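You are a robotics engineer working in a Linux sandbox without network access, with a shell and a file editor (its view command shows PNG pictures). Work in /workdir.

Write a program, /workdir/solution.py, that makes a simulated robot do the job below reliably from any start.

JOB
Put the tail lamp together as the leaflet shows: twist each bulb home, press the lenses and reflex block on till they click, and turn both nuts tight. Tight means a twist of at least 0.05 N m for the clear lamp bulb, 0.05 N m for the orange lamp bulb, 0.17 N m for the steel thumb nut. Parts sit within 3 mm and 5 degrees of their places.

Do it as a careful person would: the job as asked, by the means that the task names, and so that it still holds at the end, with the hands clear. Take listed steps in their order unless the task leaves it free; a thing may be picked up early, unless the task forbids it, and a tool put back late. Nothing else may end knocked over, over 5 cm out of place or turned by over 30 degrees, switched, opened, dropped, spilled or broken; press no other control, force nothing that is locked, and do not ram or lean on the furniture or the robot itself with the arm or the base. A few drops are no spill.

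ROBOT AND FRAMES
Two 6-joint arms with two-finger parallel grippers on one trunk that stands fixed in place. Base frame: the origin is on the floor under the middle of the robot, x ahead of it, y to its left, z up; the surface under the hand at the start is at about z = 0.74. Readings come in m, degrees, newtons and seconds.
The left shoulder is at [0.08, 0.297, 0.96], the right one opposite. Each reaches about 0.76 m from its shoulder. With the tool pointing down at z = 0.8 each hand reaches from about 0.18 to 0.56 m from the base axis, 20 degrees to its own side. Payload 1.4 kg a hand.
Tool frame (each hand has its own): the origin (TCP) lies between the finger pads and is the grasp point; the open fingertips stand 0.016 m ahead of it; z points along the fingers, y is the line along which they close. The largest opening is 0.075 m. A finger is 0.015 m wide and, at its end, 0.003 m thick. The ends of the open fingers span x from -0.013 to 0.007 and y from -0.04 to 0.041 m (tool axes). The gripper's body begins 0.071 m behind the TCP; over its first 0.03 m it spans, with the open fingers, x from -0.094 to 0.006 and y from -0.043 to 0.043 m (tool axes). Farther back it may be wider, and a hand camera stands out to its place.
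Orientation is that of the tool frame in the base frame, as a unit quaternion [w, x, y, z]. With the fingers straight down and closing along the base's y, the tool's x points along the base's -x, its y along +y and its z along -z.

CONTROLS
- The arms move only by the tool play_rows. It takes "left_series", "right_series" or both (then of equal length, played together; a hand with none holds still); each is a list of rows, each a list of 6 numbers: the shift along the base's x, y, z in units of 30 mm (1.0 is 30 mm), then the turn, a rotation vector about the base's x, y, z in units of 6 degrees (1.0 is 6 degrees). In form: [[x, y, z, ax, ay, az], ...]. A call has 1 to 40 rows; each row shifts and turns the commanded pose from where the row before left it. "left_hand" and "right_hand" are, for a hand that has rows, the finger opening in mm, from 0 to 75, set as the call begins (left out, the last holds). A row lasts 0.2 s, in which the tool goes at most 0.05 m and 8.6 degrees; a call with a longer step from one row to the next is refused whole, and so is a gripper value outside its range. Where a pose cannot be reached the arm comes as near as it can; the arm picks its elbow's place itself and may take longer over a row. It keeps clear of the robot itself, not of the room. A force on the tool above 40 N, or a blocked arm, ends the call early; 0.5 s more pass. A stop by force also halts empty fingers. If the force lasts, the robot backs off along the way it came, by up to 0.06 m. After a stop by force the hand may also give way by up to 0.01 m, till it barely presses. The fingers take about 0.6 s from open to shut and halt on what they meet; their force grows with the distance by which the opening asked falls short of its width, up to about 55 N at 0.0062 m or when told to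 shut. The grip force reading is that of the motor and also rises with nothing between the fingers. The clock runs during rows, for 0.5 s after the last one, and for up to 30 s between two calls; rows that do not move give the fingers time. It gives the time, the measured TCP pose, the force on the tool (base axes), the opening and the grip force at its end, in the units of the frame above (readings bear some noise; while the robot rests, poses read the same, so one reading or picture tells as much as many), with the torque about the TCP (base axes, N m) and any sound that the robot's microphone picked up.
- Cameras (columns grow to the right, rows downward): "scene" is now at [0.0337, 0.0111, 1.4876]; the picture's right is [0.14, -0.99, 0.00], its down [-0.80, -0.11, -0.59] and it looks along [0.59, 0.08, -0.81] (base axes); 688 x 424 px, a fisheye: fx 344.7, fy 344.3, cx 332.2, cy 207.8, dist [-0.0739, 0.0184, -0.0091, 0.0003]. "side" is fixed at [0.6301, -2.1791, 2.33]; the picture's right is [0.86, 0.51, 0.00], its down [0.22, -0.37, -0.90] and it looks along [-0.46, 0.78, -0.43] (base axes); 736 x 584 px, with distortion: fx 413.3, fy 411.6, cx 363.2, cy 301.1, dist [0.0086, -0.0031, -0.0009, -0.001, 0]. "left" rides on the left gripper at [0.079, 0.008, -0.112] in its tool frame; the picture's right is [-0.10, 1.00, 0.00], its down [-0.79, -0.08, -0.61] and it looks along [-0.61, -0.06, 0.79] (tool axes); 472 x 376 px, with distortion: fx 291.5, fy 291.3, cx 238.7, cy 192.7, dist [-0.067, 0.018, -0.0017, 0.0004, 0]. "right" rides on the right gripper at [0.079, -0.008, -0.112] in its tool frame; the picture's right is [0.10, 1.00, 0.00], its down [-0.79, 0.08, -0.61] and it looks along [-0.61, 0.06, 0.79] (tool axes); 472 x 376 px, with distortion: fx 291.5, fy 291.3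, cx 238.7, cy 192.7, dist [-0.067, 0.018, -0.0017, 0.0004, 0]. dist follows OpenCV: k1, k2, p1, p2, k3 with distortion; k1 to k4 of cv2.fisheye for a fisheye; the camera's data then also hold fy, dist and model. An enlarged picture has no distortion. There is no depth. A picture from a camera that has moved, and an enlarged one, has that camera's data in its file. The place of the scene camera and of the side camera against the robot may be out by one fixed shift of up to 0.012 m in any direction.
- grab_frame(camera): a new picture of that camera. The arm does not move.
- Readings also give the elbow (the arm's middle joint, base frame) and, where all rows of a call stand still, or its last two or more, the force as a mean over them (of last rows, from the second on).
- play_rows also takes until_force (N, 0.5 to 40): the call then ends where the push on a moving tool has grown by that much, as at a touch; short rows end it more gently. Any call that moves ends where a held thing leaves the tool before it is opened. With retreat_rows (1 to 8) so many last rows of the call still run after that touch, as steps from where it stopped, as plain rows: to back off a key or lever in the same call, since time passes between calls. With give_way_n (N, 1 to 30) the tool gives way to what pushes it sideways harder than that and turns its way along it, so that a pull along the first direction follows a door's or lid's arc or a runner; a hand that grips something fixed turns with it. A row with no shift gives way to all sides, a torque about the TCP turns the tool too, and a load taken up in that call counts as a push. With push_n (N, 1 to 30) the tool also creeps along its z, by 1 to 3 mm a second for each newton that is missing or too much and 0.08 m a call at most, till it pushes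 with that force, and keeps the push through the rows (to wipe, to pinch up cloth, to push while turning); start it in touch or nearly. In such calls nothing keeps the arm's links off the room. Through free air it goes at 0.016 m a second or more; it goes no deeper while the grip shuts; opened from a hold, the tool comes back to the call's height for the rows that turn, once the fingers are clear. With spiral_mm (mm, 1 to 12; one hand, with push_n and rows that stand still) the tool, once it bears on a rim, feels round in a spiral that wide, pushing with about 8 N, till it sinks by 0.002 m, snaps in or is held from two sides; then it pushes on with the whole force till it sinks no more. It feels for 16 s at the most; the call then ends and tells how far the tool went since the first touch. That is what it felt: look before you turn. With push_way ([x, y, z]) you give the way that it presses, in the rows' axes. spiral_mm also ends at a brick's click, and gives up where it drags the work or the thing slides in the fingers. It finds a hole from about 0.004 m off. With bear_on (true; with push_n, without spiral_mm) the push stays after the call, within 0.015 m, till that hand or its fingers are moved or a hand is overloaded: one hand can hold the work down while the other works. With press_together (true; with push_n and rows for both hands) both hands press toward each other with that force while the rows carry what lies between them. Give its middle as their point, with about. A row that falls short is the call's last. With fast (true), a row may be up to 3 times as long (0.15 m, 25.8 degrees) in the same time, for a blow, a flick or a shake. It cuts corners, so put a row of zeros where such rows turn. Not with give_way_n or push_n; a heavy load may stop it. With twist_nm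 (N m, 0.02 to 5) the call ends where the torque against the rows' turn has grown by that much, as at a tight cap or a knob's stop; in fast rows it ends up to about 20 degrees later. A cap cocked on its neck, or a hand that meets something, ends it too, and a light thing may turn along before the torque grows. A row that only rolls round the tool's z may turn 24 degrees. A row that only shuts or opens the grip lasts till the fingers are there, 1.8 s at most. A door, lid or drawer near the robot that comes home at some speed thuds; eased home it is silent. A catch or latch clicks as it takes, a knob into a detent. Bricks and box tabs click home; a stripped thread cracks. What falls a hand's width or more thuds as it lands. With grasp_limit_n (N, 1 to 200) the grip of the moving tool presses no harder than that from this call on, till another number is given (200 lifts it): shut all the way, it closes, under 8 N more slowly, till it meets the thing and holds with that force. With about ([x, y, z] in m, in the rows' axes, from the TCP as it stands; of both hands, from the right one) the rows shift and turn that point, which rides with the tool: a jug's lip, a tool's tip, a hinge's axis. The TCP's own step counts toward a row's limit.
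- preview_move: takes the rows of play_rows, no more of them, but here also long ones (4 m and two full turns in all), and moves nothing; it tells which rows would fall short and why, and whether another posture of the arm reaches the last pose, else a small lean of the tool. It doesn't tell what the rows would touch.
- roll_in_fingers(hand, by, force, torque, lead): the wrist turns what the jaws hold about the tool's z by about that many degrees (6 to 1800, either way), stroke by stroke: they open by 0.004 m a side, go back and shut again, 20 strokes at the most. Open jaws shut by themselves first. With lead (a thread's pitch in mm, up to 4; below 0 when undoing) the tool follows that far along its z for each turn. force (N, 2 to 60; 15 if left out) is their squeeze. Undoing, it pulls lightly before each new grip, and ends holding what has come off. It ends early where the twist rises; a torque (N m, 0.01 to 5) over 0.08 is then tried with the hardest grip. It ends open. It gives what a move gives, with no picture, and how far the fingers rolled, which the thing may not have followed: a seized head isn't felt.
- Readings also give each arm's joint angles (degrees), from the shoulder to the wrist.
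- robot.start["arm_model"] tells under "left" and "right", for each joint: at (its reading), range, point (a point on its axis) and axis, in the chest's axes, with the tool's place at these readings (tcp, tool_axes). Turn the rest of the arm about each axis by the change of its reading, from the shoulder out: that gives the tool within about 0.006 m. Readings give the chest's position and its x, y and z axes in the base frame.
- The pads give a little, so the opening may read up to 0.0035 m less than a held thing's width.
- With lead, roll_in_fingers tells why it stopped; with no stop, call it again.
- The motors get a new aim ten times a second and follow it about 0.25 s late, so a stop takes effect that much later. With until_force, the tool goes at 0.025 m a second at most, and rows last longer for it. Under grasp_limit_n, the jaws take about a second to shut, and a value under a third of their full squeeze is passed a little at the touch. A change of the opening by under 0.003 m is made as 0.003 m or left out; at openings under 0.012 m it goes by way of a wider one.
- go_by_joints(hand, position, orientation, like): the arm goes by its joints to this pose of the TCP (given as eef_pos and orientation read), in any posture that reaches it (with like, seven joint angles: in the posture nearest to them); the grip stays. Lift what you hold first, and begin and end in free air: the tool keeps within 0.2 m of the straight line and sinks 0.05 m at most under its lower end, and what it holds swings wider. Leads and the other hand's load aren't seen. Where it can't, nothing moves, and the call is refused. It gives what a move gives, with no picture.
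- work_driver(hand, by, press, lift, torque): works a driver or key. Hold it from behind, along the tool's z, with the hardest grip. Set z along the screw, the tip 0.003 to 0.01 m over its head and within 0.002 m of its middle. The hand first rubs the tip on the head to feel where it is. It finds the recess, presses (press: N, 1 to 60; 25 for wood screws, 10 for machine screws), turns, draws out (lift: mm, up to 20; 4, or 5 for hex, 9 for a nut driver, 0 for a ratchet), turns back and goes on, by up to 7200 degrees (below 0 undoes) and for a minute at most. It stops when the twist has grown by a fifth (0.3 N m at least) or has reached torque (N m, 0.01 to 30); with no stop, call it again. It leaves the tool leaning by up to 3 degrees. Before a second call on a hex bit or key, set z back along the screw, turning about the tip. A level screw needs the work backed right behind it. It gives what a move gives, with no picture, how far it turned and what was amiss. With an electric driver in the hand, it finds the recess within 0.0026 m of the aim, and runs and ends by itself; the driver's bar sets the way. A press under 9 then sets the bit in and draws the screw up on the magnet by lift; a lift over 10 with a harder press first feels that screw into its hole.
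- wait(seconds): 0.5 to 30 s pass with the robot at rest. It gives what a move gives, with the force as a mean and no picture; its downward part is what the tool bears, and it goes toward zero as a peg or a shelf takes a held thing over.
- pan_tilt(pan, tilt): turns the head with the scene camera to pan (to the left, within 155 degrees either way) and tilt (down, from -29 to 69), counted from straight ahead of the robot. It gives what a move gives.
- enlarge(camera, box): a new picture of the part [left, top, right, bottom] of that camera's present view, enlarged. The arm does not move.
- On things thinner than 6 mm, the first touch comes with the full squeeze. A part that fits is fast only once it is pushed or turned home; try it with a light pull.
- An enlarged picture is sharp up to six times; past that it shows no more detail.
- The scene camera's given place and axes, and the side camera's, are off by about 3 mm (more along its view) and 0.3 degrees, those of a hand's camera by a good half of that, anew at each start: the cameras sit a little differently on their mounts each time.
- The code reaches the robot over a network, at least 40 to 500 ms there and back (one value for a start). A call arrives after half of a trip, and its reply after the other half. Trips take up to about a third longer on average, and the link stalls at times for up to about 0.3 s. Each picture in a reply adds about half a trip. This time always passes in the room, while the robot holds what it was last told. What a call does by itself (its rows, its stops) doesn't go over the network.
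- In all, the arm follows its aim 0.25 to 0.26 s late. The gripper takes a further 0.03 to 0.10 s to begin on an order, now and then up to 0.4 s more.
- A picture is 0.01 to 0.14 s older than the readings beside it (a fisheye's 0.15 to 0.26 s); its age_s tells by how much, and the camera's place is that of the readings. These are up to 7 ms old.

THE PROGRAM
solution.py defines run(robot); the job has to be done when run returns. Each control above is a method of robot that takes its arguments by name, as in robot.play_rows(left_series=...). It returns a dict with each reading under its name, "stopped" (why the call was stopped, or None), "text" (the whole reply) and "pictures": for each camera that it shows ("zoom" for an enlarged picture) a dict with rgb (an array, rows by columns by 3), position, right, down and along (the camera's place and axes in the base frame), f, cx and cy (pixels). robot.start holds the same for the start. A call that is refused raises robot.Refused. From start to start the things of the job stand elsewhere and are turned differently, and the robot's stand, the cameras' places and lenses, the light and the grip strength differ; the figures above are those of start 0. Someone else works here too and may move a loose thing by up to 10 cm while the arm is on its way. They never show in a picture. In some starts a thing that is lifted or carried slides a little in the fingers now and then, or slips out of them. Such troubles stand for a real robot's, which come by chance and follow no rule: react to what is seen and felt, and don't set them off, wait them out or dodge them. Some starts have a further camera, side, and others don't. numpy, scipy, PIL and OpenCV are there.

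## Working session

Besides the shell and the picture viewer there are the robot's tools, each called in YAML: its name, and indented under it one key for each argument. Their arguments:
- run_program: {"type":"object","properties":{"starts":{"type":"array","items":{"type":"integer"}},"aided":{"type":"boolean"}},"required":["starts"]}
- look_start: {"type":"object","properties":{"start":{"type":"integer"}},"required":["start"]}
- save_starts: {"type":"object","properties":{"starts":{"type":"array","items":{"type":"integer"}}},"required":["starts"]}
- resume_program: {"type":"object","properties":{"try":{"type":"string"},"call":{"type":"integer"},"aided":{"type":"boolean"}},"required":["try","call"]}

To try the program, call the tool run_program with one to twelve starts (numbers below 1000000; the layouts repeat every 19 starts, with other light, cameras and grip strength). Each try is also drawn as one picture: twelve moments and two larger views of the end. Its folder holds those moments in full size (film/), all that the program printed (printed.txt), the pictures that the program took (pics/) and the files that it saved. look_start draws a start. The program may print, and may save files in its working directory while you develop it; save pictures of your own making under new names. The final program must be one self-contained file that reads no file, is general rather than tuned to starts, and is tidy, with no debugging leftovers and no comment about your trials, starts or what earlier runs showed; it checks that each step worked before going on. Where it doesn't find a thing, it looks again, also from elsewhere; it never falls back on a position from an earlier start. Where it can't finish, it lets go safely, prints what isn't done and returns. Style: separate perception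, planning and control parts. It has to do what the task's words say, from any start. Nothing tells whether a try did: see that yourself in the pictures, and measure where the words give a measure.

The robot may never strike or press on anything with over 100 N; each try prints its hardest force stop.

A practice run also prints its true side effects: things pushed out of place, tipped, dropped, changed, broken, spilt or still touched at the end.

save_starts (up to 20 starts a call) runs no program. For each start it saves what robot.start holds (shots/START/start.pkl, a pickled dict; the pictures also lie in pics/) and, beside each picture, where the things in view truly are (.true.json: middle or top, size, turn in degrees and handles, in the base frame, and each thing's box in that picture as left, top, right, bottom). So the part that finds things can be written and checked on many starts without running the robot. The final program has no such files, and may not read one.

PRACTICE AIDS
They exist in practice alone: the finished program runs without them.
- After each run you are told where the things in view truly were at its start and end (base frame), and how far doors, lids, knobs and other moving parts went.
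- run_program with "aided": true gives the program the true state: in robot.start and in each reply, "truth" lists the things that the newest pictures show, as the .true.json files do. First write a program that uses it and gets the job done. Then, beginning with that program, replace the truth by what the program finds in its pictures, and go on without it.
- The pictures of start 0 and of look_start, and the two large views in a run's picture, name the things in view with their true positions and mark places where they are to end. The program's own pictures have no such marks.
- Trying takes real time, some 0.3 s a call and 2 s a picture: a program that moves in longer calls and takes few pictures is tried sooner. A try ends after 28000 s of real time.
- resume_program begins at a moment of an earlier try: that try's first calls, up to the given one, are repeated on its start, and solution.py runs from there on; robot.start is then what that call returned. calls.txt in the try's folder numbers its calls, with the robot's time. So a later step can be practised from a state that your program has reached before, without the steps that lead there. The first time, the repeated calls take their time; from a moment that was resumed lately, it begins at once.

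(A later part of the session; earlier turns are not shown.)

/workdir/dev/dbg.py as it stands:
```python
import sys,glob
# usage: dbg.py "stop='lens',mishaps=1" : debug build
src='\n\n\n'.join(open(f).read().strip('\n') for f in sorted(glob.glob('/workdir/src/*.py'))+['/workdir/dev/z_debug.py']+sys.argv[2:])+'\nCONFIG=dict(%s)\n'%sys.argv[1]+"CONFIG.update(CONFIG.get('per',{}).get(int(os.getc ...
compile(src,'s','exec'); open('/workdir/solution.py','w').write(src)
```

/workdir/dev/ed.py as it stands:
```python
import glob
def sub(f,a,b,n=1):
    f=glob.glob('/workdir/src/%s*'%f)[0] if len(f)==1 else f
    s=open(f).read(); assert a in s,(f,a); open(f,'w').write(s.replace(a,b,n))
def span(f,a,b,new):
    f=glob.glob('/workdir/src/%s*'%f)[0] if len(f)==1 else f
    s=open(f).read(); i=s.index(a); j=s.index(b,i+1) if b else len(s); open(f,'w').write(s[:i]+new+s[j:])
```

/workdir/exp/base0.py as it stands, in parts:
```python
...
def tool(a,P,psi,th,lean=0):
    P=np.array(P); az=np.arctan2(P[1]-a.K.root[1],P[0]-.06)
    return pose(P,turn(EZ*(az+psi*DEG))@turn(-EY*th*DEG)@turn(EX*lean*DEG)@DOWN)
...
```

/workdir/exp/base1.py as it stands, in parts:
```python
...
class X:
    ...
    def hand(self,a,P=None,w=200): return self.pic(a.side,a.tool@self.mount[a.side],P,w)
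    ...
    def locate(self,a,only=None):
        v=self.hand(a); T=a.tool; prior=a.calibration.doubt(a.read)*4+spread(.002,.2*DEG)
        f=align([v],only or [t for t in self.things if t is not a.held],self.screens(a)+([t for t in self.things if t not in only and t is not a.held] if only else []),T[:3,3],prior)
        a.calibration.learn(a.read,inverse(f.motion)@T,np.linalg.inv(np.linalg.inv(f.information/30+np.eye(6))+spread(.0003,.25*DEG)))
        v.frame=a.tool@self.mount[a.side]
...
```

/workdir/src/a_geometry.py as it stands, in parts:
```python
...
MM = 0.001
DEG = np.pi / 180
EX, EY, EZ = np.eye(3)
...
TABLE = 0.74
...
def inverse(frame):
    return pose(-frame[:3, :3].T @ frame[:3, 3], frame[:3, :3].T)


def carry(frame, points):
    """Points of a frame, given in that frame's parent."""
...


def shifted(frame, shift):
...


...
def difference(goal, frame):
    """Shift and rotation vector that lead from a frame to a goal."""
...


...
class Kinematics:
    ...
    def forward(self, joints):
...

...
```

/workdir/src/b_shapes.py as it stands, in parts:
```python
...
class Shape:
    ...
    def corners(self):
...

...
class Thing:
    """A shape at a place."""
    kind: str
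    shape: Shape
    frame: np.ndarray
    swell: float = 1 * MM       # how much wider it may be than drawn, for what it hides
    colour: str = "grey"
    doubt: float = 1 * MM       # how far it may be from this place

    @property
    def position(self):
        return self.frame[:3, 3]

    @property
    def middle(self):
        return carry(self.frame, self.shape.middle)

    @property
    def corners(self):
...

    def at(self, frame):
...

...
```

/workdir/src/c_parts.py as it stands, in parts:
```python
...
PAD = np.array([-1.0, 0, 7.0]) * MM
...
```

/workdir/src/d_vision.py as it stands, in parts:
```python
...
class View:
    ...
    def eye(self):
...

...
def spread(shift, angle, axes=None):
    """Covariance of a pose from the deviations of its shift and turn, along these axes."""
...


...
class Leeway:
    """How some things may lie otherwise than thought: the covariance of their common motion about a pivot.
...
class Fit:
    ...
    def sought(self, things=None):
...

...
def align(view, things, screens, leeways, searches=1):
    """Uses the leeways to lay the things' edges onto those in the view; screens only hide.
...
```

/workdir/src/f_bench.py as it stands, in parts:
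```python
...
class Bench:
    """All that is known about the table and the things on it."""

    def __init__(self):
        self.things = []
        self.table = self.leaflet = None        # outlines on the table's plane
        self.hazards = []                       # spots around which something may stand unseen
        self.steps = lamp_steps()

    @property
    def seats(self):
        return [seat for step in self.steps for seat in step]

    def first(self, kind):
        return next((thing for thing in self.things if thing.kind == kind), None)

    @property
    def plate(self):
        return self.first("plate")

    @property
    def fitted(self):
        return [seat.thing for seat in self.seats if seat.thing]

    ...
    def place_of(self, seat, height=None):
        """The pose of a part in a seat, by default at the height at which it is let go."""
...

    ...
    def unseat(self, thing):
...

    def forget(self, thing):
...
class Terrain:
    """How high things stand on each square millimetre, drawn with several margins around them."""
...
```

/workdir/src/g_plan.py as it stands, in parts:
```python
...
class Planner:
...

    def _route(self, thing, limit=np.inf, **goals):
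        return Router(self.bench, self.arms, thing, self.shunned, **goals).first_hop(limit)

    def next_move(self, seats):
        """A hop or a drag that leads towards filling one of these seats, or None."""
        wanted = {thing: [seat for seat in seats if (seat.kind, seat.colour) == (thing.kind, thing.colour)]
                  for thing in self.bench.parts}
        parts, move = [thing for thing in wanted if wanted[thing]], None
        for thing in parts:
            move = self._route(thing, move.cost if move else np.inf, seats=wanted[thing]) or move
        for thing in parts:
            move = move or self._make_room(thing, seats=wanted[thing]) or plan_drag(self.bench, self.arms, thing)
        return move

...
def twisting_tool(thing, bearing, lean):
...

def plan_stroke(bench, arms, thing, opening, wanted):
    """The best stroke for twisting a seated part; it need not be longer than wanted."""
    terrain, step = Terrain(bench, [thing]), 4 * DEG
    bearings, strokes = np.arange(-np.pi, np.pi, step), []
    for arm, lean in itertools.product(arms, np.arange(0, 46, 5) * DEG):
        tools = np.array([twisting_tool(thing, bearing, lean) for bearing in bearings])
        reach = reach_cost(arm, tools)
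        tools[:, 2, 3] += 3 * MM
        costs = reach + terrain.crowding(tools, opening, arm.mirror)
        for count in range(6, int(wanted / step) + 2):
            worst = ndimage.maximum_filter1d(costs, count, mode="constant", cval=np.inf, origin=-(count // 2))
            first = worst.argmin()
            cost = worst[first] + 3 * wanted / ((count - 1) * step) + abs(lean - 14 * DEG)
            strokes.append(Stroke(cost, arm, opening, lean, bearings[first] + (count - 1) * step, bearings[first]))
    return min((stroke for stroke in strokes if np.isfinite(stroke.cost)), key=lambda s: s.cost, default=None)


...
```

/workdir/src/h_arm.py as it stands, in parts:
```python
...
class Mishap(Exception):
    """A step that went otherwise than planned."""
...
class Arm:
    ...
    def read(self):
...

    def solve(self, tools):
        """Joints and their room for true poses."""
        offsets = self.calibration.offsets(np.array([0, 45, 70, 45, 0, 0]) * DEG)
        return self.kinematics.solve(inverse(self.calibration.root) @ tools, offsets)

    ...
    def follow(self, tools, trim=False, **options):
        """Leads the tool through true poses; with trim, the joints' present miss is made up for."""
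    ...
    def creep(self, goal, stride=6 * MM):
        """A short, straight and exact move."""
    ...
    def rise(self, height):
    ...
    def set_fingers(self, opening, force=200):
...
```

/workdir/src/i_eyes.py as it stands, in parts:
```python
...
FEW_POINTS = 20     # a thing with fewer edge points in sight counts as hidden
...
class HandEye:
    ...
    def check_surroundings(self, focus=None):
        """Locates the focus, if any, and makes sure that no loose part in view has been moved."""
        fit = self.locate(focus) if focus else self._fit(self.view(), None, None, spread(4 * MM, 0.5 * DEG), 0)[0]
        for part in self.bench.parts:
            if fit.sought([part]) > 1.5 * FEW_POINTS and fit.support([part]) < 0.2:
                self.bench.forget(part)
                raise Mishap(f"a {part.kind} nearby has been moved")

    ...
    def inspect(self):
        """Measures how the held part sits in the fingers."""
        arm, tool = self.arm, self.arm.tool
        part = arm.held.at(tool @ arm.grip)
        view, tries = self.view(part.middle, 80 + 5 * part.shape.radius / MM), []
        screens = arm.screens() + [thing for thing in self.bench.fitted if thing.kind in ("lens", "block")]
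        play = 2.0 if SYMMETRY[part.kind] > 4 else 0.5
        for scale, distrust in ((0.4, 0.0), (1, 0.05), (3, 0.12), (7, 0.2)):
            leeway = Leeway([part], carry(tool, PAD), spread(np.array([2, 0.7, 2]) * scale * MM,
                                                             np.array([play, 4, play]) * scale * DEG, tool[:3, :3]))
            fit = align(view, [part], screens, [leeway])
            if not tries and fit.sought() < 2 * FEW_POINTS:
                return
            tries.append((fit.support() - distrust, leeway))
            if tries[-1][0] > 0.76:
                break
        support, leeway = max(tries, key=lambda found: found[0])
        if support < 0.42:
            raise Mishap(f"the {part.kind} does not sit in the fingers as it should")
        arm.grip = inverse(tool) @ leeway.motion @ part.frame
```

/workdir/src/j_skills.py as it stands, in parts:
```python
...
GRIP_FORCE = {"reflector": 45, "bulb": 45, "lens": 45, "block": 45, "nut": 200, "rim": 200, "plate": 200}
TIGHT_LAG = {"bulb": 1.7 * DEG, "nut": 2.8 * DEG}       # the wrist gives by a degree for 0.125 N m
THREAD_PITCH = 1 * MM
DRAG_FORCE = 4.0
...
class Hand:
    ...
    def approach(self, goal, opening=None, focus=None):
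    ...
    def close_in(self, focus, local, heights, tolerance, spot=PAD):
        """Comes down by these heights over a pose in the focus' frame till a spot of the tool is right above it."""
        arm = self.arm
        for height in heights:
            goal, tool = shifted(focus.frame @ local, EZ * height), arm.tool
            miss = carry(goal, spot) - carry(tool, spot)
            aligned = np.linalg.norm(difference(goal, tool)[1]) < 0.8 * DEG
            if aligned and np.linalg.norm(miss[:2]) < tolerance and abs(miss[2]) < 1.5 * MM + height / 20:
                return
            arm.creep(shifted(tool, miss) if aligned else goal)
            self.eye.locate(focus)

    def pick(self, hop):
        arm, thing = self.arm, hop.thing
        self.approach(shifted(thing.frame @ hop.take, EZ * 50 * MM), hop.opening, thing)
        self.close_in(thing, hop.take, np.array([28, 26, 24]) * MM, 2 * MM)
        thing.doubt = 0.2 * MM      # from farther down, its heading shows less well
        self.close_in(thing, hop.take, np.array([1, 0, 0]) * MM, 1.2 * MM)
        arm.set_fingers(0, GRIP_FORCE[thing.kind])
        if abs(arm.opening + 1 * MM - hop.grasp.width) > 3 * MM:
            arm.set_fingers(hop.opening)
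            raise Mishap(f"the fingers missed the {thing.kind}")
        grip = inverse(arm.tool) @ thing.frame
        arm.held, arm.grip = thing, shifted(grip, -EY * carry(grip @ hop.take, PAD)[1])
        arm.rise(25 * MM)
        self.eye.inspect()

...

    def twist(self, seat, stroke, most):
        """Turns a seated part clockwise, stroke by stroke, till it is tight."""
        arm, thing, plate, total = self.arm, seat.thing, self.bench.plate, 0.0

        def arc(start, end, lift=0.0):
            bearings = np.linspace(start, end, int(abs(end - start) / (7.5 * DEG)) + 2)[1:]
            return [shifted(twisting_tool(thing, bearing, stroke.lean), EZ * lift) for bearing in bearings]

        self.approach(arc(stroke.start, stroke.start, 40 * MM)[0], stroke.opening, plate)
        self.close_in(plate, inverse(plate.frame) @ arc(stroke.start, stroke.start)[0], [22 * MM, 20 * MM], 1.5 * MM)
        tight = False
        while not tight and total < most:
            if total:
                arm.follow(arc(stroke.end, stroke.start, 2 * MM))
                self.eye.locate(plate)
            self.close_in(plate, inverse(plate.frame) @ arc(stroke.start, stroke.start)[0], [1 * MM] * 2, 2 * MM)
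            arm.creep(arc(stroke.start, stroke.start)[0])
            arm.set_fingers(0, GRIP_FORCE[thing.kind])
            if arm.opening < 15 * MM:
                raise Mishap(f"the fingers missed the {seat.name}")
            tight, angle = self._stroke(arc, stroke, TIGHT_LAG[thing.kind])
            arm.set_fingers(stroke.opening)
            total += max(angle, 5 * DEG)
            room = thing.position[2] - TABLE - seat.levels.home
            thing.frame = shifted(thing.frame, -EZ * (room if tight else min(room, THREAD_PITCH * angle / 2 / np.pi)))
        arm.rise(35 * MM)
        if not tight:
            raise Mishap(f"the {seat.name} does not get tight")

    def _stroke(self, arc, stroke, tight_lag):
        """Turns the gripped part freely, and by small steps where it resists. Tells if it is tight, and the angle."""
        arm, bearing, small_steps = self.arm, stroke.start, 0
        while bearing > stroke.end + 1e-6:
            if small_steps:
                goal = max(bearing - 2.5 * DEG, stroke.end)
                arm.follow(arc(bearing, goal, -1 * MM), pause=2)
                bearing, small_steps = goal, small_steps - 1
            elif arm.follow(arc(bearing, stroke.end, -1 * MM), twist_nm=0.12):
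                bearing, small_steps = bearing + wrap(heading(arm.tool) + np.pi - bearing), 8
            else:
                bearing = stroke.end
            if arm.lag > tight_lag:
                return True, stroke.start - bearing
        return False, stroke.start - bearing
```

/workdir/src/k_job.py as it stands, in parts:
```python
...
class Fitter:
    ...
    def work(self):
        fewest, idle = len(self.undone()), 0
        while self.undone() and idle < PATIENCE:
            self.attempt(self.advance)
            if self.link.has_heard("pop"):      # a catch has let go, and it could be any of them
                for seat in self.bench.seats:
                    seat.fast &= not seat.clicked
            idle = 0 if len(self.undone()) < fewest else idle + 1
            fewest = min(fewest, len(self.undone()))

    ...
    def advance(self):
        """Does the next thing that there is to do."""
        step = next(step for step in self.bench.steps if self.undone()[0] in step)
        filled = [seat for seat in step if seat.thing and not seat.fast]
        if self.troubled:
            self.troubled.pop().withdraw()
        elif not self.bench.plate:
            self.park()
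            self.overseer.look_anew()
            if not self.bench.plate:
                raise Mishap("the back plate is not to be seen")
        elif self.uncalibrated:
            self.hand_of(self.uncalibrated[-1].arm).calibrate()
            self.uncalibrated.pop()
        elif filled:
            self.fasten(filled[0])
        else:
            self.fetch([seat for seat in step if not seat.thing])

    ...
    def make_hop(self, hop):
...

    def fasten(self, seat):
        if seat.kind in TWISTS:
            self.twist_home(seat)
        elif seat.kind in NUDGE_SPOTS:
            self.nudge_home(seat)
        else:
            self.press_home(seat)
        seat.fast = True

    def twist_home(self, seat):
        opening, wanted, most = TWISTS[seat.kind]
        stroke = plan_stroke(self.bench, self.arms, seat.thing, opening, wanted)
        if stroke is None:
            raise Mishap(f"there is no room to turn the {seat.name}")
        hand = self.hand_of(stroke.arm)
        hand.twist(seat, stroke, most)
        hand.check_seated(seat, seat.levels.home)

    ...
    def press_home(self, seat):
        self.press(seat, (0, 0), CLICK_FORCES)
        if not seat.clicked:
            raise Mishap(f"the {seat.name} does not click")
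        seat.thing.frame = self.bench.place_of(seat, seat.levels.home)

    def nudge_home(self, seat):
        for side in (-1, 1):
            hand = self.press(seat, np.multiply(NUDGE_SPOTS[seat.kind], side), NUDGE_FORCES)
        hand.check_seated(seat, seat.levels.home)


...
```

```bash
cd /workdir; cat > /tmp/e2.py <<'E'
exec(open('/workdir/dev/ed.py').read())
sub('b','''    doubt: float = 1 * MM       # how far it may be from this place
''','''    doubt: float = 1 * MM       # how far it may be from this place
    questioned: bool = False    # whether it has been looked for again because it showed badly
''')
# eyes
sub('i','''        for part in self.bench.parts:
            if fit.sought([part]) > 1.5''','''        if focus and not focus.questioned and fit.sought([focus]) > FEW_POINTS and fit.support([focus]) < 0.65:
            focus.questioned = True
            raise Mishap(f"the {focus.kind} may have been moved")
        for part in self.bench.parts:
            if fit.sought([part]) > 1.5''')
span('i','        for scale, distrust in ((0.4, 0.0)',None,'''        for scale, slid, distrust in ((0.4, 0, 0.0), (1, 0, 0.05), (3, 0, 0.12), (7, 0, 0.2),
                                      (2, 0.2, 0.16), (2, 0.4, 0.18)):
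            guess = part.at(shifted(part.frame, -EZ * slid * np.ptp(part.corners[:, 2])))
            leeway = Leeway([guess], carry(tool, PAD), spread(np.array([2, 0.7, 2]) * scale * MM,
                                                              np.array([play, 4, play]) * scale * DEG, tool[:3, :3]))
            fit = align(view, [guess], screens, [leeway])
            if not tries and fit.sought() < 2 * FEW_POINTS:
                return
            tries.append((fit.support() - distrust, leeway.motion @ guess.frame))
            if tries[-1][0] > 0.76:
                break
        support, frame = max(tries, key=lambda found: found[0])
        if support < 0.42:
            raise Mishap(f"the {part.kind} does not sit in the fingers as it should")
        arm.grip = inverse(tool) @ frame
''')
# arm
sub('h','''    def solve(self, tools):
        """Joints and their room for true poses."""''','''    @property
    def shortfall(self):
        """By how much the hand stays above its aim."""
        return difference(self.read, self.kinematics.forward(self.aim))[0][2]

    def solve(self, tools):
        """Joints and their room for true poses."""''')
# skills
sub('j','''            arm.creep(shifted(tool, miss) if aligned else goal)
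''','''            arm.creep(shifted(tool, miss) if aligned else goal)
            if arm.shortfall > 11 * MM:
                raise Mishap(f"something is in the {arm.side} hand's way down")
''')
span('j','''        arm, thing = self.arm, hop.thing
        self.approach(shifted(thing.frame @ hop.take, EZ * 50''','        arm.set_fingers(0, GRIP_FORCE[thing.kind])','''        arm, thing = self.arm, hop.thing
        focus = self.bench.plate if thing in self.bench.fitted else thing
        take = inverse(focus.frame) @ thing.frame @ hop.take
        self.approach(shifted(focus.frame @ take, EZ * 50 * MM), hop.opening, focus)
        self.close_in(focus, take, np.array([28, 26, 24]) * MM, 2 * MM)
        focus.doubt = 0.2 * MM      # from farther down, its heading shows less well
        self.close_in(focus, take, np.array([1, 0, 0]) * MM, 1.2 * MM)
''')
sub('j','''        arm.rise(25 * MM)
        self.eye.inspect()''','''        self.bench.unseat(thing)
        arm.rise(25 * MM)
        self.eye.inspect()''')
span('j','    def twist(self, seat, stroke, most):','''        while bearing > stroke.end + 1e-6:''','''    def twist(self, seat, stroke, most):
        """Turns a seated part clockwise, stroke by stroke; tells whether it got tight."""
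        arm, thing, plate = self.arm, seat.thing, self.bench.plate

        def arc(start, end, lift=0.0):
            bearings = np.linspace(start, end, int(abs(end - start) / (7.5 * DEG)) + 2)[1:]
            return [shifted(twisting_tool(thing, bearing, stroke.lean), EZ * lift) for bearing in bearings]

        self.approach(arc(stroke.start, stroke.start, 40 * MM)[0], stroke.opening, plate)
        self.close_in(plate, inverse(plate.frame) @ arc(stroke.start, stroke.start)[0], [22 * MM, 20 * MM], 1.5 * MM)
        tight, gripped, total = False, True, 0.0
        while gripped and not tight and total < most:
            if total:
                arm.follow(arc(stroke.end, stroke.start, 2 * MM))
                self.eye.locate(plate)
            self.close_in(plate, inverse(plate.frame) @ arc(stroke.start, stroke.start)[0], [1 * MM] * 2, 2 * MM)
            arm.creep(arc(stroke.start, stroke.start)[0])
            arm.set_fingers(0, GRIP_FORCE[thing.kind])
            if gripped := arm.opening > 15 * MM:
                room = thing.position[2] - TABLE - seat.levels.home
                tight, angle = self._stroke(arc, stroke, TIGHT_LAG[thing.kind], warily=room < 0.1 * MM)
                total += max(angle, 5 * DEG)
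                thing.frame = shifted(thing.frame, -EZ * (room if tight else min(room, THREAD_LEAD * angle)))
            arm.set_fingers(stroke.opening)
        arm.rise(35 * MM)
        return tight

    def _stroke(self, arc, stroke, tight_lag, warily):
        """Turns the gripped part freely, and by small steps where it resists. Tells if it is tight, and the angle."""
        arm, bearing, small_steps = self.arm, stroke.start, 8 * warily
''')
sub('j','THREAD_PITCH = 1 * MM','THREAD_LEAD = 1 * MM / (360 * DEG)')
# planning
sub('g','''def plan_stroke(bench, arms, thing, opening, wanted):
    """The best stroke for twisting a seated part; it need not be longer than wanted."""
    terrain, step = Terrain(bench, [thing]), 4 * DEG
''','''def plan_stroke(bench, arms, seat, opening, wanted):
    """The best stroke for twisting the part in a seat home; it need not be longer than wanted."""
    terrain, step = Terrain(bench, [seat.thing]), 4 * DEG
    thing = seat.thing.at(bench.place_of(seat, seat.levels.home))
''')
s=open('/workdir/src/g_plan.py').read().replace('self._route(','self.route(').replace('def _route(','def route('); open('/workdir/src/g_plan.py','w').write(s)
# job
sub('k','plan_stroke(self.bench, self.arms, seat.thing, opening','plan_stroke(self.bench, self.arms, seat, opening')
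sub('k','''                    seat.fast &= not seat.clicked
''','''                    seat.fast &= not seat.clicked and seat.kind != "nut"
''')
sub('k','''        elif filled:
''','''        elif filled and filled[0].failures > 1:
            self.reseat(filled[0])
        elif filled:
''')
sub('k','''    def fasten(self, seat):''','''    def reseat(self, seat):
        """Takes a part that will not go home and seats it anew; if it cannot be taken, it is sought elsewhere."""
        seat.failures += 1
        if hop := seat.failures < 5 and self.planner.route(seat.thing, seats=[seat]):
            self.make_hop(hop)
        else:
            self.bench.forget(seat.thing)

    def fasten(self, seat):''')
sub('k','''        seat.fast = True

''','''        seat.fast, seat.failures = True, 0

''')
sub('k','''        hand.twist(seat, stroke, most)
''','''        if not hand.twist(seat, stroke, most):
            seat.failures += 1
            raise Mishap(f"the {seat.name} does not get tight")
''')
sub('k','''        if not seat.clicked:
''','''        if not seat.clicked:
            seat.failures += 1
''')
sub('k','''NUDGE_FORCES)
        hand.check_seated''','''NUDGE_FORCES)
        seat.failures += 1
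        hand.check_seated''')
E
python /tmp/e2.py; grep -n "_route" dev/*.py | head; W=170 dev/lg 039:143 785 900 'PICK|INSERT|MISHAP|!!|CHECK|PRESS|PUT|inspect|locate . block' ; ls runs/039_start143/st | grep state | tail -22 | tr '\n' ' '
```

```text
785 PICK right red block [564. -188.5 753.] lean 35 > 35 reflex block cost 9.2 q [17.4 47.9 91.1 17.7 -25. 42.5]
787 locate r block x1 sup 0.97/0.98 n100 [1.4 -6.1 1.4] [-0. -0.1 -0.1] slide [-0.8 1.5 0. 0.1] 
789 locate r block x1 sup 0.98/0.98 n97 [0.2 -1.1 0.1] [-0. 0.1 -0.2] slide [-0.1 -0.3 0. 0.3] 
791 locate r block x1 sup 0.98/0.98 n98 [-0.5 1.4 -0.8] [0. 0.2 -0.] slide [0.1 -0.4 0. -0.1] 
793 locate r block x1 sup 0.98/0.98 n101 [-0.1 -1.3 0.9] [0.1 -0. -0.1] slide [-0. 0.2 0. 0.1] 
795 locate r block x1 sup 0.97/0.98 n102 [0.1 0.2 -0.6] [0.1 -0. -0.] slide [0.1 -0.1 0. 0.] 
798 inspect block x1 sup 0.95 [0. 0.3 -0.3] [-0.1 0. 0.1] op 57.6 T[359.3 -24.2 34.] tilt 1 est[357.4 -27.8 35.2] 
798 INSERT right reflex block
801 inspect block x1 sup 0.97 [0. 0. 0.3] [-0. -2.2 0.] op 57.6 T[120.7 -2.9 83.] tilt 2 est[120.7 -3.5 82.9] 
808 !! stopped in row 8 (right hand): the force on the tool passed its limit []
808 MISHAP stopped in row 8 (right hand): the force on the tool passed its limit at 43 N (the readings are from after the stop); the commanded pose is now the measured on
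808 PUT_DOWN right
817 PICK right red block [404.6 -63.1 753.] lean 35 > 35 reflex block cost 11.2 q [36.5 28.3 128.8 -10.1 -4.6 8.]
819 locate r block x1 sup 0.91/0.94 n102 [0.5 -5.4 -1.8] [0.1 0.1 -0.4] slide [0. 0.8 0. 1.7] 
821 locate r block x1 sup 0.96/0.96 n96 [-0.4 0.3 0.2] [-0.1 0.1 0.1] slide [0.1 -0.1 0. -0.4] 
823 locate r block x1 sup 0.95/0.93 n98 [0.2 0.8 0.7] [-0. -0.1 0.1] slide [0.1 0. 0. 0.1] 
825 locate r block x1 sup 0.95/0.96 n98 [-0.2 1.7 0.2] [0. -0. 0.2] slide [-0. 0. 0. -0.1] 
827 locate r block x1 sup 0.90/0.94 n101 [-0.8 -0.4 0.5] [0.1 0. -0.] slide [0.1 -0.2 0. -0.] 
829 locate r block x1 sup 0.91/0.92 n103 [-0.2 -0.8 -0.1] [0. -0. -0.] slide [0. -0.1 0. -0.] 
831 locate r block x1 sup 0.92/0.96 n101 [0.1 0.1 0.2] [0.1 0.1 0.] slide [-0.1 -0. 0. -0.] 
834 inspect block x1 sup 0.96 [0.1 0.2 -0.2] [-0. 0.5 0.1] op 57.6 T[173.8 -103.2 20.] tilt 4 est[172.4 -104.7 21.2] 
834 INSERT right reflex block
837 inspect block x1 sup 0.85 [0. 0.1 0.1] [0. -0.9 -0.] op 57.6 T[121.7 9.1 61.] tilt 4 est[126.1 8.5 60.5] 
846 inspect block x1 sup 0.96 [-0.2 -0.1 0.5] [-0. -2.2 -0.] op 57.6 T[126.3 0.9 29.] tilt 1 est[126.5 0.6 27.9] 
851 CHECK_SEATED right reflex block
852 locate r block x1 sup 0.96/0.97 n94 [-2. 3.9 -3.1] [-0.1 0.1 0.3] slide [-0.1 -0.2 1.9 -0.2] T[126.8 1.8 28.] tilt 6 est[126.9 1.1 27.9] 
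854 PRESS left
868 MISHAP the reflex block does not click
869 PRESS left
882 MISHAP the reflex block does not click
883 PRESS left
896 MISHAP the reflex block does not click
897 PRESS left
0606_state.pkl 0663_state.pkl 0673_state.pkl 0697_state.pkl 0745_state.pkl 0756_state.pkl 0782_state.pkl 0808_state.pkl 0814_state.pkl 0852_state.pkl 0868_state.pkl 0869_state.pkl 0882_state.pkl 0883_state.pkl 0896_state.pkl 0897_state.pkl 0908_state.pkl 0909_state.pkl 0922_state.pkl 0923_state.pkl 0936_state.pkl 0937_state.pkl 
```

```bash
cd /workdir; python dev/dbg.py "mishaps=8,real=4500,resume=('039_start143',852)"
```

```text
(no output)
```

resume_program:
  try: "039_start143"
  call: 852
  aided: true

```text
start 143: the program ran to its end; ended at 1454 s after 156 calls; force stops 1, the hardest at 43 N; side effects: none; picture: runs/040_start143/film.png
truly, at the start (base frame, m): lamp back plate middle [0.58, -0.018, 0.758], turned -46.0 degrees; lamp reflector middle [0.351, 0.162, 0.751], turned 50.0 degrees; lamp reflector middle [0.186, 0.153, 0.751], turned 133.0 degrees; lamp reflector middle [0.295, 0.253, 0.751], turned -20.0 degrees; lamp reflector middle [0.351, -0.04, 0.751], turned 31.0 degrees; lamp rim middle [0.618, 0.085, 0.746], turned -46.0 degrees; clear lamp bulb middle [0.561, -0.29, 0.75], turned -75.0 degrees; orange lamp bulb middle [0.291, 0.086, 0.751], turned -146.0 degrees; clear lamp bulb middle [0.413, -0.074, 0.751], turned 127.0 degrees; clear lamp bulb middle [0.305, 0.018, 0.751], turned 163.0 degrees; red lens middle [0.791, -0.149, 0.769], turned 13.0 degrees; orange lens middle [0.63, -0.239, 0.769], turned 152.0 degrees; clear lens middle [0.538, -0.185, 0.769], turned 152.0 degrees; red lens middle [0.743, -0.278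, 0.769], turned -120.0 degrees; red reflex block middle [0.72, -0.383, 0.753], turned 46.0 degrees; steel thumb nut middle [0.434, 0.263, 0.748], turned -34.0 degrees
truly, at the end (base frame, m): lamp back plate middle [0.365, 0.106, 0.782], turned -59.0 degrees; lamp reflector middle [0.33, 0.141, 0.78], turned 127.0 degrees; lamp reflector middle [0.298, 0.196, 0.78], turned -60.0 degrees; lamp reflector middle [0.363, 0.086, 0.781], turned 132.0 degrees; lamp rim middle [0.585, 0.089, 0.746], turned -89.0 degrees; orange lamp bulb middle [0.32, 0.135, 0.781], turned 121.0 degrees; clear lamp bulb middle [0.353, 0.08, 0.782], turned -59.0 degrees; clear lamp bulb middle [0.386, 0.025, 0.783], turned -59.0 degrees; red lens middle [0.288, 0.19, 0.781], turned 123.0 degrees; orange lens middle [0.321, 0.135, 0.781], turned -57.0 degrees; clear lens middle [0.354, 0.08, 0.782], turned -58.0 degrees; red lens middle [0.386, 0.025, 0.783], turned 103.0 degrees; red reflex block middle [0.425, -0.007, 0.783], turned -59.0 degrees; steel thumb nut middle [0.434, 0.263, 0.748], turned -34.0 degrees; steel thumb nut middle [0.513, 0.351, 0.748], turned 6.0 degrees
Mishap: the reflex block does not click.
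Mishap: the reflex block does not click.
Mishap: the reflex block does not click.
Mishap: the plate does not show where it should be.
Mishap: the plate does not show where it should be.
Mishap: the plate does not show where it should be.
Mishap: the plate does not show where it should be.
```

```bash
cd /workdir; dev/sum.sh 040; python dev/dbg.py "mishaps=3,real=4500,stop='block',resume=('037_start112',438)"
```

```text
== 040_start143
pppp **868 the reflex block does not click**pppp **882 the reflex block does not click** |883 Lblo 10>10 m.pppp **935 the reflex block does not click**pp!p |952 Lrim 5>5t |970 Rrim 35>35(988 pop) **992 the plate does not show where it should be** **1002 the plate does not show where it should be** **1004 the plate does not show where it should be** **1006 the plate does not show where it should be** **1008 the plate does not show where it should be**
END 1008 t=1454 undone 8 real 988 cpu 11
```

resume_program:
  try: "037_start112"
  call: 438
  aided: true

```text
start 112: the program ran to its end; ended at 1083 s after 267 calls; force stops 0; side effects: none; picture: runs/041_start112/film.png
truly, at the start (base frame, m): lamp back plate middle [0.538, -0.031, 0.758], turned -92.0 degrees; lamp reflector middle [0.421, 0.346, 0.751], turned -172.0 degrees; lamp reflector middle [0.447, 0.233, 0.751], turned 65.0 degrees; lamp reflector middle [0.581, 0.364, 0.751], turned 15.0 degrees; lamp reflector middle [0.604, 0.213, 0.751], turned -96.0 degrees; lamp rim middle [0.656, -0.049, 0.746], turned -88.0 degrees; clear lamp bulb middle [0.427, -0.207, 0.751], turned -164.0 degrees; orange lamp bulb middle [0.498, -0.296, 0.751], turned -100.0 degrees; clear lamp bulb middle [0.366, 0.053, 0.751], turned 8.0 degrees;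 clear lamp bulb middle [0.437, 0.165, 0.751], turned 134.0 degrees; red lens middle [0.687, -0.4, 0.769], turned -60.0 degrees; orange lens middle [0.402, -0.313, 0.769], turned 131.0 degrees; clear lens middle [0.467, -0.458, 0.769], turned -83.0 degrees; red lens middle [0.59, -0.28, 0.769], turned -2.0 degrees; red reflex block middle [0.381, -0.119, 0.753], turned -166.0 degrees; steel thumb nut middle [0.378, 0.184, 0.748], turned 159.0 degrees
truly, at the end (base frame, m): lamp back plate middle [0.524, -0.024, 0.758], turned -98.0 degrees; lamp reflector middle [0.531, 0.023, 0.769], turned 140.0 degrees; lamp reflector middle [0.541, 0.086, 0.769], turned 46.0 degrees; lamp reflector middle [0.521, -0.04, 0.769], turned -56.0 degrees; lamp reflector middle [0.513, -0.104, 0.769], turned -142.0 degrees; lamp rim middle [0.656, -0.049, 0.746], turned -88.0 degrees; clear lamp bulb middle [0.522, -0.04, 0.782], turned 76.0 degrees; orange lamp bulb middle [0.531, 0.023, 0.782], turned 58.0 degrees; clear lamp bulb middle [0.54, 0.087, 0.782], turned 14.0 degrees; clear lamp bulb middle [0.513, -0.104, 0.782], turned 48.0 degrees; red lens middle [0.54, 0.087, 0.781], turned -8.0 degrees; orange lens middle [0.531, 0.023, 0.781], turned 172.0 degrees; clear lens middle [0.522, -0.04, 0.781], turned -98.0 degrees; red lens middle [0.513, -0.104, 0.781], turned 82.0 degrees; red reflex block middle [0.381, -0.119, 0.753], turned -166.0 degrees; steel thumb nut middle [0.378, 0.184, 0.748], turned 159.0 degrees
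```

```bash
cd /workdir; dev/sum.sh 041; dev/lg 041:112 438 520 'inspect|MISH|!!'
```

```text
== 041_start112
 |441 Rlen 25>25 m.s.. m.!p |513 Rlen 40>40 m.s. m.s.!p |573 Rlen 25>25 m. m.s.!p |632 Rlen 55>55t |657 Llen -20>-20 m. m.!p
END 705 t=1083 undone 4 real 756 cpu 23
456 inspect lens x1 sup 0.94 [-0.3 0.2 -0.1] [-0.1 -0.6 0.1] op 57.3 T[437.7 4. 51.] tilt 0 est[438.4 7.5 50.9] 
459 inspect lens x6 sup 0.83 [5.8 0.2 13.5] [-0.8 -2.4 -0.2] op 57.3 T[16.1 0.2 91.] tilt 2 est[15.9 -0.5 90.6] 
472 inspect lens x1 sup 0.87 [0.2 -0.1 -0.1] [0.1 -0.6 -0.1] op 57.3 T[14.9 2.1 68.] tilt 0 est[14.3 1.3 68.1] 
476 inspect lens x1 sup 0.81 [-0. -0. -0.2] [0. -0.2 -0.] op 57.3 T[18.5 -2.4 58.] tilt 2 est[18.1 -3.3 57.7] 
489 inspect lens x1 sup 0.88 [-0. -0. 0.] [0.1 -0. -0.] op 57.3 T[16.1 0.2 64.] tilt 1 est[16.1 -0.6 64.4] 
496 inspect lens x1 sup 0.86 [-0.1 0. 0.1] [0. 0.5 -0.] op 57.3 T[16.1 0.2 42.] tilt 1 est[15.8 0.4 42.3] 
508 !! snap []
```

```bash
cd /workdir; W=200 dev/lg 040:143 883 1002 | cut -c1-170
```

```text
883 PICK left red block [480.8 27.4 766.1] lean 10 > 10 reflex block cost 12.2 q [-35.4 59.6 59.8 51.9 -4.5 25.4]
885 locate l plate x1 sup 0.94/0.89 n212 [0.2 0.2 -0.1] [-0.2 -0. -0.] slide [-0.2 0.7 0. 0.3] 
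887 locate l plate x1 sup 0.94/0.89 n228 [0.1 -0.2 0.5] [-0.1 -0. -0.] slide [0.1 0. 0. -0.1] 
889 locate l plate x1 sup 0.96/0.96 n270 [-0.8 -0.1 -0.4] [-0.1 0.1 -0.1] slide [0.2 -0.4 0. 0.] 
891 locate l plate x1 sup 0.94/0.88 n224 [0.7 0.4 -0.2] [0.1 0. 0.1] slide [-0. 0.5 0. -0.1] 
891 close_in -> [5.5 -0.1 29.1] [-0.5 -0.2 0.1]
893 locate l plate x1 sup 0.96/0.93 n250 [-0.4 -0.5 0.4] [0. 0. -0.] slide [0.3 -0.6 0. 0.] 
895 locate l plate x1 sup 0.95/0.96 n277 [0.2 0.6 0.4] [-0. -0.1 -0.1] slide [-0.1 0.1 0. 0.] 
897 locate l plate x1 sup 0.95/0.94 n250 [-0.4 -0.6 -0.6] [0. 0.1 -0.] slide [0.1 -0.1 0. -0.] 
897 close_in -> [-2.6 -0.6 -1.6] [-0. 0.2 0.]
900 inspect block x1 sup 0.88 [0.3 -0. 0.2] [0.2 0.2 -0.2] op 57.6 T[128.5 0.8 46.] tilt 1 est[128.4 0.7 46.1] 
900 INSERT left reflex block
902 locate l plate x1 sup 0.97/0.97 n116 [0.4 0.1 0.] [-0.1 -0.2 0.1] slide [-0.1 0.3 0. -0.] 
903 inspect block x1 sup 0.86 [-0.6 -0.1 0.7] [0.2 -0.2 -0.2] op 57.6 T[129. 1.7 73.] tilt 1 est[129.7 0.8 71.8] 
903 close_in -> [2.7 -0.6 58.8] [-0.3 0.3 -0.4]
903 _PASS_MOUTH left
905 locate l plate x1 sup 0.96/0.95 n236 [-0.3 -0.1 0.4] [0.1 0.1 -0.2] slide [0.1 -0.3 0. 0.] 
907 locate l plate x1 sup 0.96/0.95 n219 [0. -0.1 -0.2] [-0.1 -0.1 0.1] slide [-0. -0. 0. -0.] 
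909 locate l plate x1 sup 0.95/0.94 n273 [-0.3 0.7 -0.5] [-0.1 0.1 -0.] slide [-0. 0. 0. 0.] 
911 locate l plate x1 sup 0.95/0.95 n239 [0.2 0.6 0.6] [0.1 0. 0.1] slide [0.1 -0.1 0. -0.] 
911 close_in -> [0.1 0.3 1.8] [-0.3 0.4 -0.3]
913 locate l plate x1 sup 0.95/0.96 n276 [-0.1 0.2 0.2] [-0.1 -0.1 0.1] slide [0. 0.1 0. -0.] 
914 inspect block x1 sup 0.00 [0. 0. 0.] [0. 0. 0.] op 57.6 T[127.6 1.3 29.] tilt 1 est[127.7 0.8 28.2] 
916 locate l plate x1 sup 0.95/0.94 n277 [-0.1 0.3 0.4] [-0.1 -0. 0.1] slide [0. 0. 0. -0.] 
918 locate l plate x1 sup 0.93/0.94 n276 [0. -0.7 0.2] [-0. 0. -0.1] slide [0. 0. 0. 0.] 
921 CHECK_SEATED left reflex block
922 locate l block x1 sup 0.97/0.94 n29 [-0.1 0.3 -1.8] [0.1 0.1 -0.1] slide [-0.1 -0.2 1.2 0.1] T[133.8 0.1 28.] tilt 15 est[127.2 -0.1 27.3] 
922 PRESS left
924 locate l plate x1 sup 0.95/0.90 n261 [-0.2 0.1 0.4] [0.2 -0.1 0.1] slide [-0.1 -0.7 0. -0.] 
926 locate l plate x1 sup 0.95/0.89 n272 [0.2 -0.9 0.4] [0. -0.1 -0.] slide [0.1 0.1 0. 0.] 
928 locate l plate x1 sup 0.96/0.93 n282 [-0.3 -0.1 -0.5] [-0.1 -0. 0.] slide [-0. 0. 0. -0.] 
928 close_in -> [0.4 1.1 4.8] [-0.2 0.1 -0.6]
930 press [-0. -0. -15.] [-10.6 1.6 -4.6] [-0.6, 0.9, 13.9]
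931 press [-0. -0. -22.] [-0.3 0.4 -2.] [-0.5, -1.4, 21.6]
932 press [-0. -0. -28.] [-2.4 -0.2 -3.] [0.1, -0.4, 28.2]
933 press [-0. -0. -34.] [-1.9 1.2 -6.4] [-1.1, -0.8, 32.9]
934 push [-0. -0. -0.] [5.7 0.9 9.8] [-6.1, 2.3, -0.1]
935 MISHAP the reflex block does not click
936 PRESS left
938 locate l plate x1 sup 0.95/0.89 n256 [-0.3 -0.5 -0.4] [0.1 0.2 -0.] slide [-0. -0. 0. -0.] 
940 locate l plate x1 sup 0.95/0.87 n275 [0.3 0.7 0.8] [0.1 -0.2 0.] slide [0.1 -0. 0. 0.] 
942 locate l plate x1 sup 0.96/0.91 n286 [-0.5 1.3 -1.1] [0. 0.1 0.2] slide [-0.1 -0. 0. -0.] 
942 close_in -> [0.5 1.1 4.5] [-0.2 -0.2 0.3]
944 press [-0. -0. -15.] [-3.1 1.9 -3.4] [-1.3, 1.1, 12.9]
945 press [-0. -0. -22.] [-3.8 2.5 -1.9] [-0.4, 1.3, 20.3]
946 !! snap []
946 press [-0. -0. -28.] [-4.7 1. -6.7] [0.8, -0.2, 26.3]
947 push [-0. -0. -0.] [4.1 0.5 8.1] [-1.0, 0.5, 1.3]
952 take_stock calls 2 missing [] head [32.5 3.7 1476.7] real 900 cpu 5
952 PICK left grey rim [625.7 91.3 745.8] lean 5 > 5 [560. 140.] cost 9.2 q [-10.1 53.8 77. 46.8 4. -54.3]
954 locate l rim x1 sup 0.96/0.99 n400 [-0.4 -2.1 1.1] [0.1 0.3 -0.2] slide [0.4 0.3 0. 0.1] 
956 locate l rim x1 sup 0.96/0.99 n372 [-0.1 -0.2 0.5] [0.1 0.1 0.1] slide [-0. -0.3 0. -0.1] 
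956 close_in -> [-1.1 0.6 28.5] [0.2 0.3 -0.6]
958 locate l rim x1 sup 0.96/0.98 n343 [0.1 1.2 -0.1] [-0. 0.1 0.] slide [-0.1 -0.2 0. -0.] 
958 close_in -> [-0.4 0.3 0.9] [0.3 0.5 -0.4]
961 inspect rim x1 sup 0.99 [-1.4 -0.2 -0.7] [0.1 -0. -0.1] op 40.8 T[139.5 154.8 20.] tilt 1 est[140.5 155.3 21.5] 
961 PUT_DOWN left
970 take_stock calls 2 missing [] head [32.5 3.7 1476.7] real 924 cpu 7
970 PICK right grey rim [561.5 139.1 745.8] lean 35 > 35 lamp rim cost 6.0 q [29.2 64.8 61.3 21.4 -7.6 12.1]
972 locate r rim x1 sup 0.99/0.99 n389 [0. 2.9 -0.1] [0.2 0.2 0.2] slide [0.5 -0.9 0. -0.2] 
974 locate r rim x2 sup 0.98/0.99 n321 [3.2 -9.7 0.8] [-0.2 -0.1 -0.6] slide [-0.3 0.4 0. 0.1] 
976 locate r rim x1 sup 0.98/0.98 n362 [0.7 -1.1 1.3] [-0. -0.1 -0.] slide [-0.1 0.1 0. -0.] 
978 locate r rim x1 sup 0.98/0.99 n348 [-0.3 -0.1 -0.6] [0.1 0. -0.] slide [0.1 0.1 0. 0.] 
978 close_in -> [-2.2 -0.3 20.5] [-0.1 0.1 -0.1]
980 locate r rim x1 sup 0.95/0.99 n319 [0.3 -0.1 1.] [0. 0. -0.1] slide [0.1 0.1 0. -0.] 
982 locate r rim x1 sup 0.93/0.98 n309 [-0.1 0.5 -0.8] [0.1 -0.1 0.1] slide [0.1 -0.1 0. -0.] 
984 locate r rim x1 sup 0.93/0.97 n306 [0. 1.5 -0.5] [-0. 0.1 0.1] slide [0.1 -0.1 0. -0.] 
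984 close_in -> [-0.8 1.4 -0.7] [-0.2 -0.1 -0.]
987 inspect rim x1 sup 0.97 [0.3 0.3 0.1] [-0. 0.2 -0.1] op 42.4 T[66.5 132.4 10.] tilt 2 est[69.2 134.9 10.2] 
987 INSERT right lamp rim
988 !! pop []
989 locate r plate x5 sup 0.81/0.81 n127 [7.1 -6.9 -10.1] [2.3 2. -0.5] slide [-8.1 1.3 0. 1.8] 
990 inspect rim x1 sup 0.97 [-0.2 0.1 0.1] [-0. -0. -0.] op 42.4 T[25.8 58.9 89.] tilt 6 est[31. 64.7 84.2] 
992 locate r plate x5 sup 0.53/0.40 n205 [0. 0. 0.] [0. 0. 0.] slide [-7.3 1.5 0. 1.6] FAIL
992 close_in -> [-30.9 16.4 79.5] [-0.9 3.6 4.2]
992 MISHAP the plate does not show where it should be
993 PUT_DOWN right
1000 PRESS left
1002 locate l plate x5 sup 0.49/0.33 n374 [0. 0. 0.] [0. 0. 0.] slide [-0.6 4.7 0. -0.1] FAIL
1002 MISHAP the plate does not show where it should be
1002 PRESS left
```

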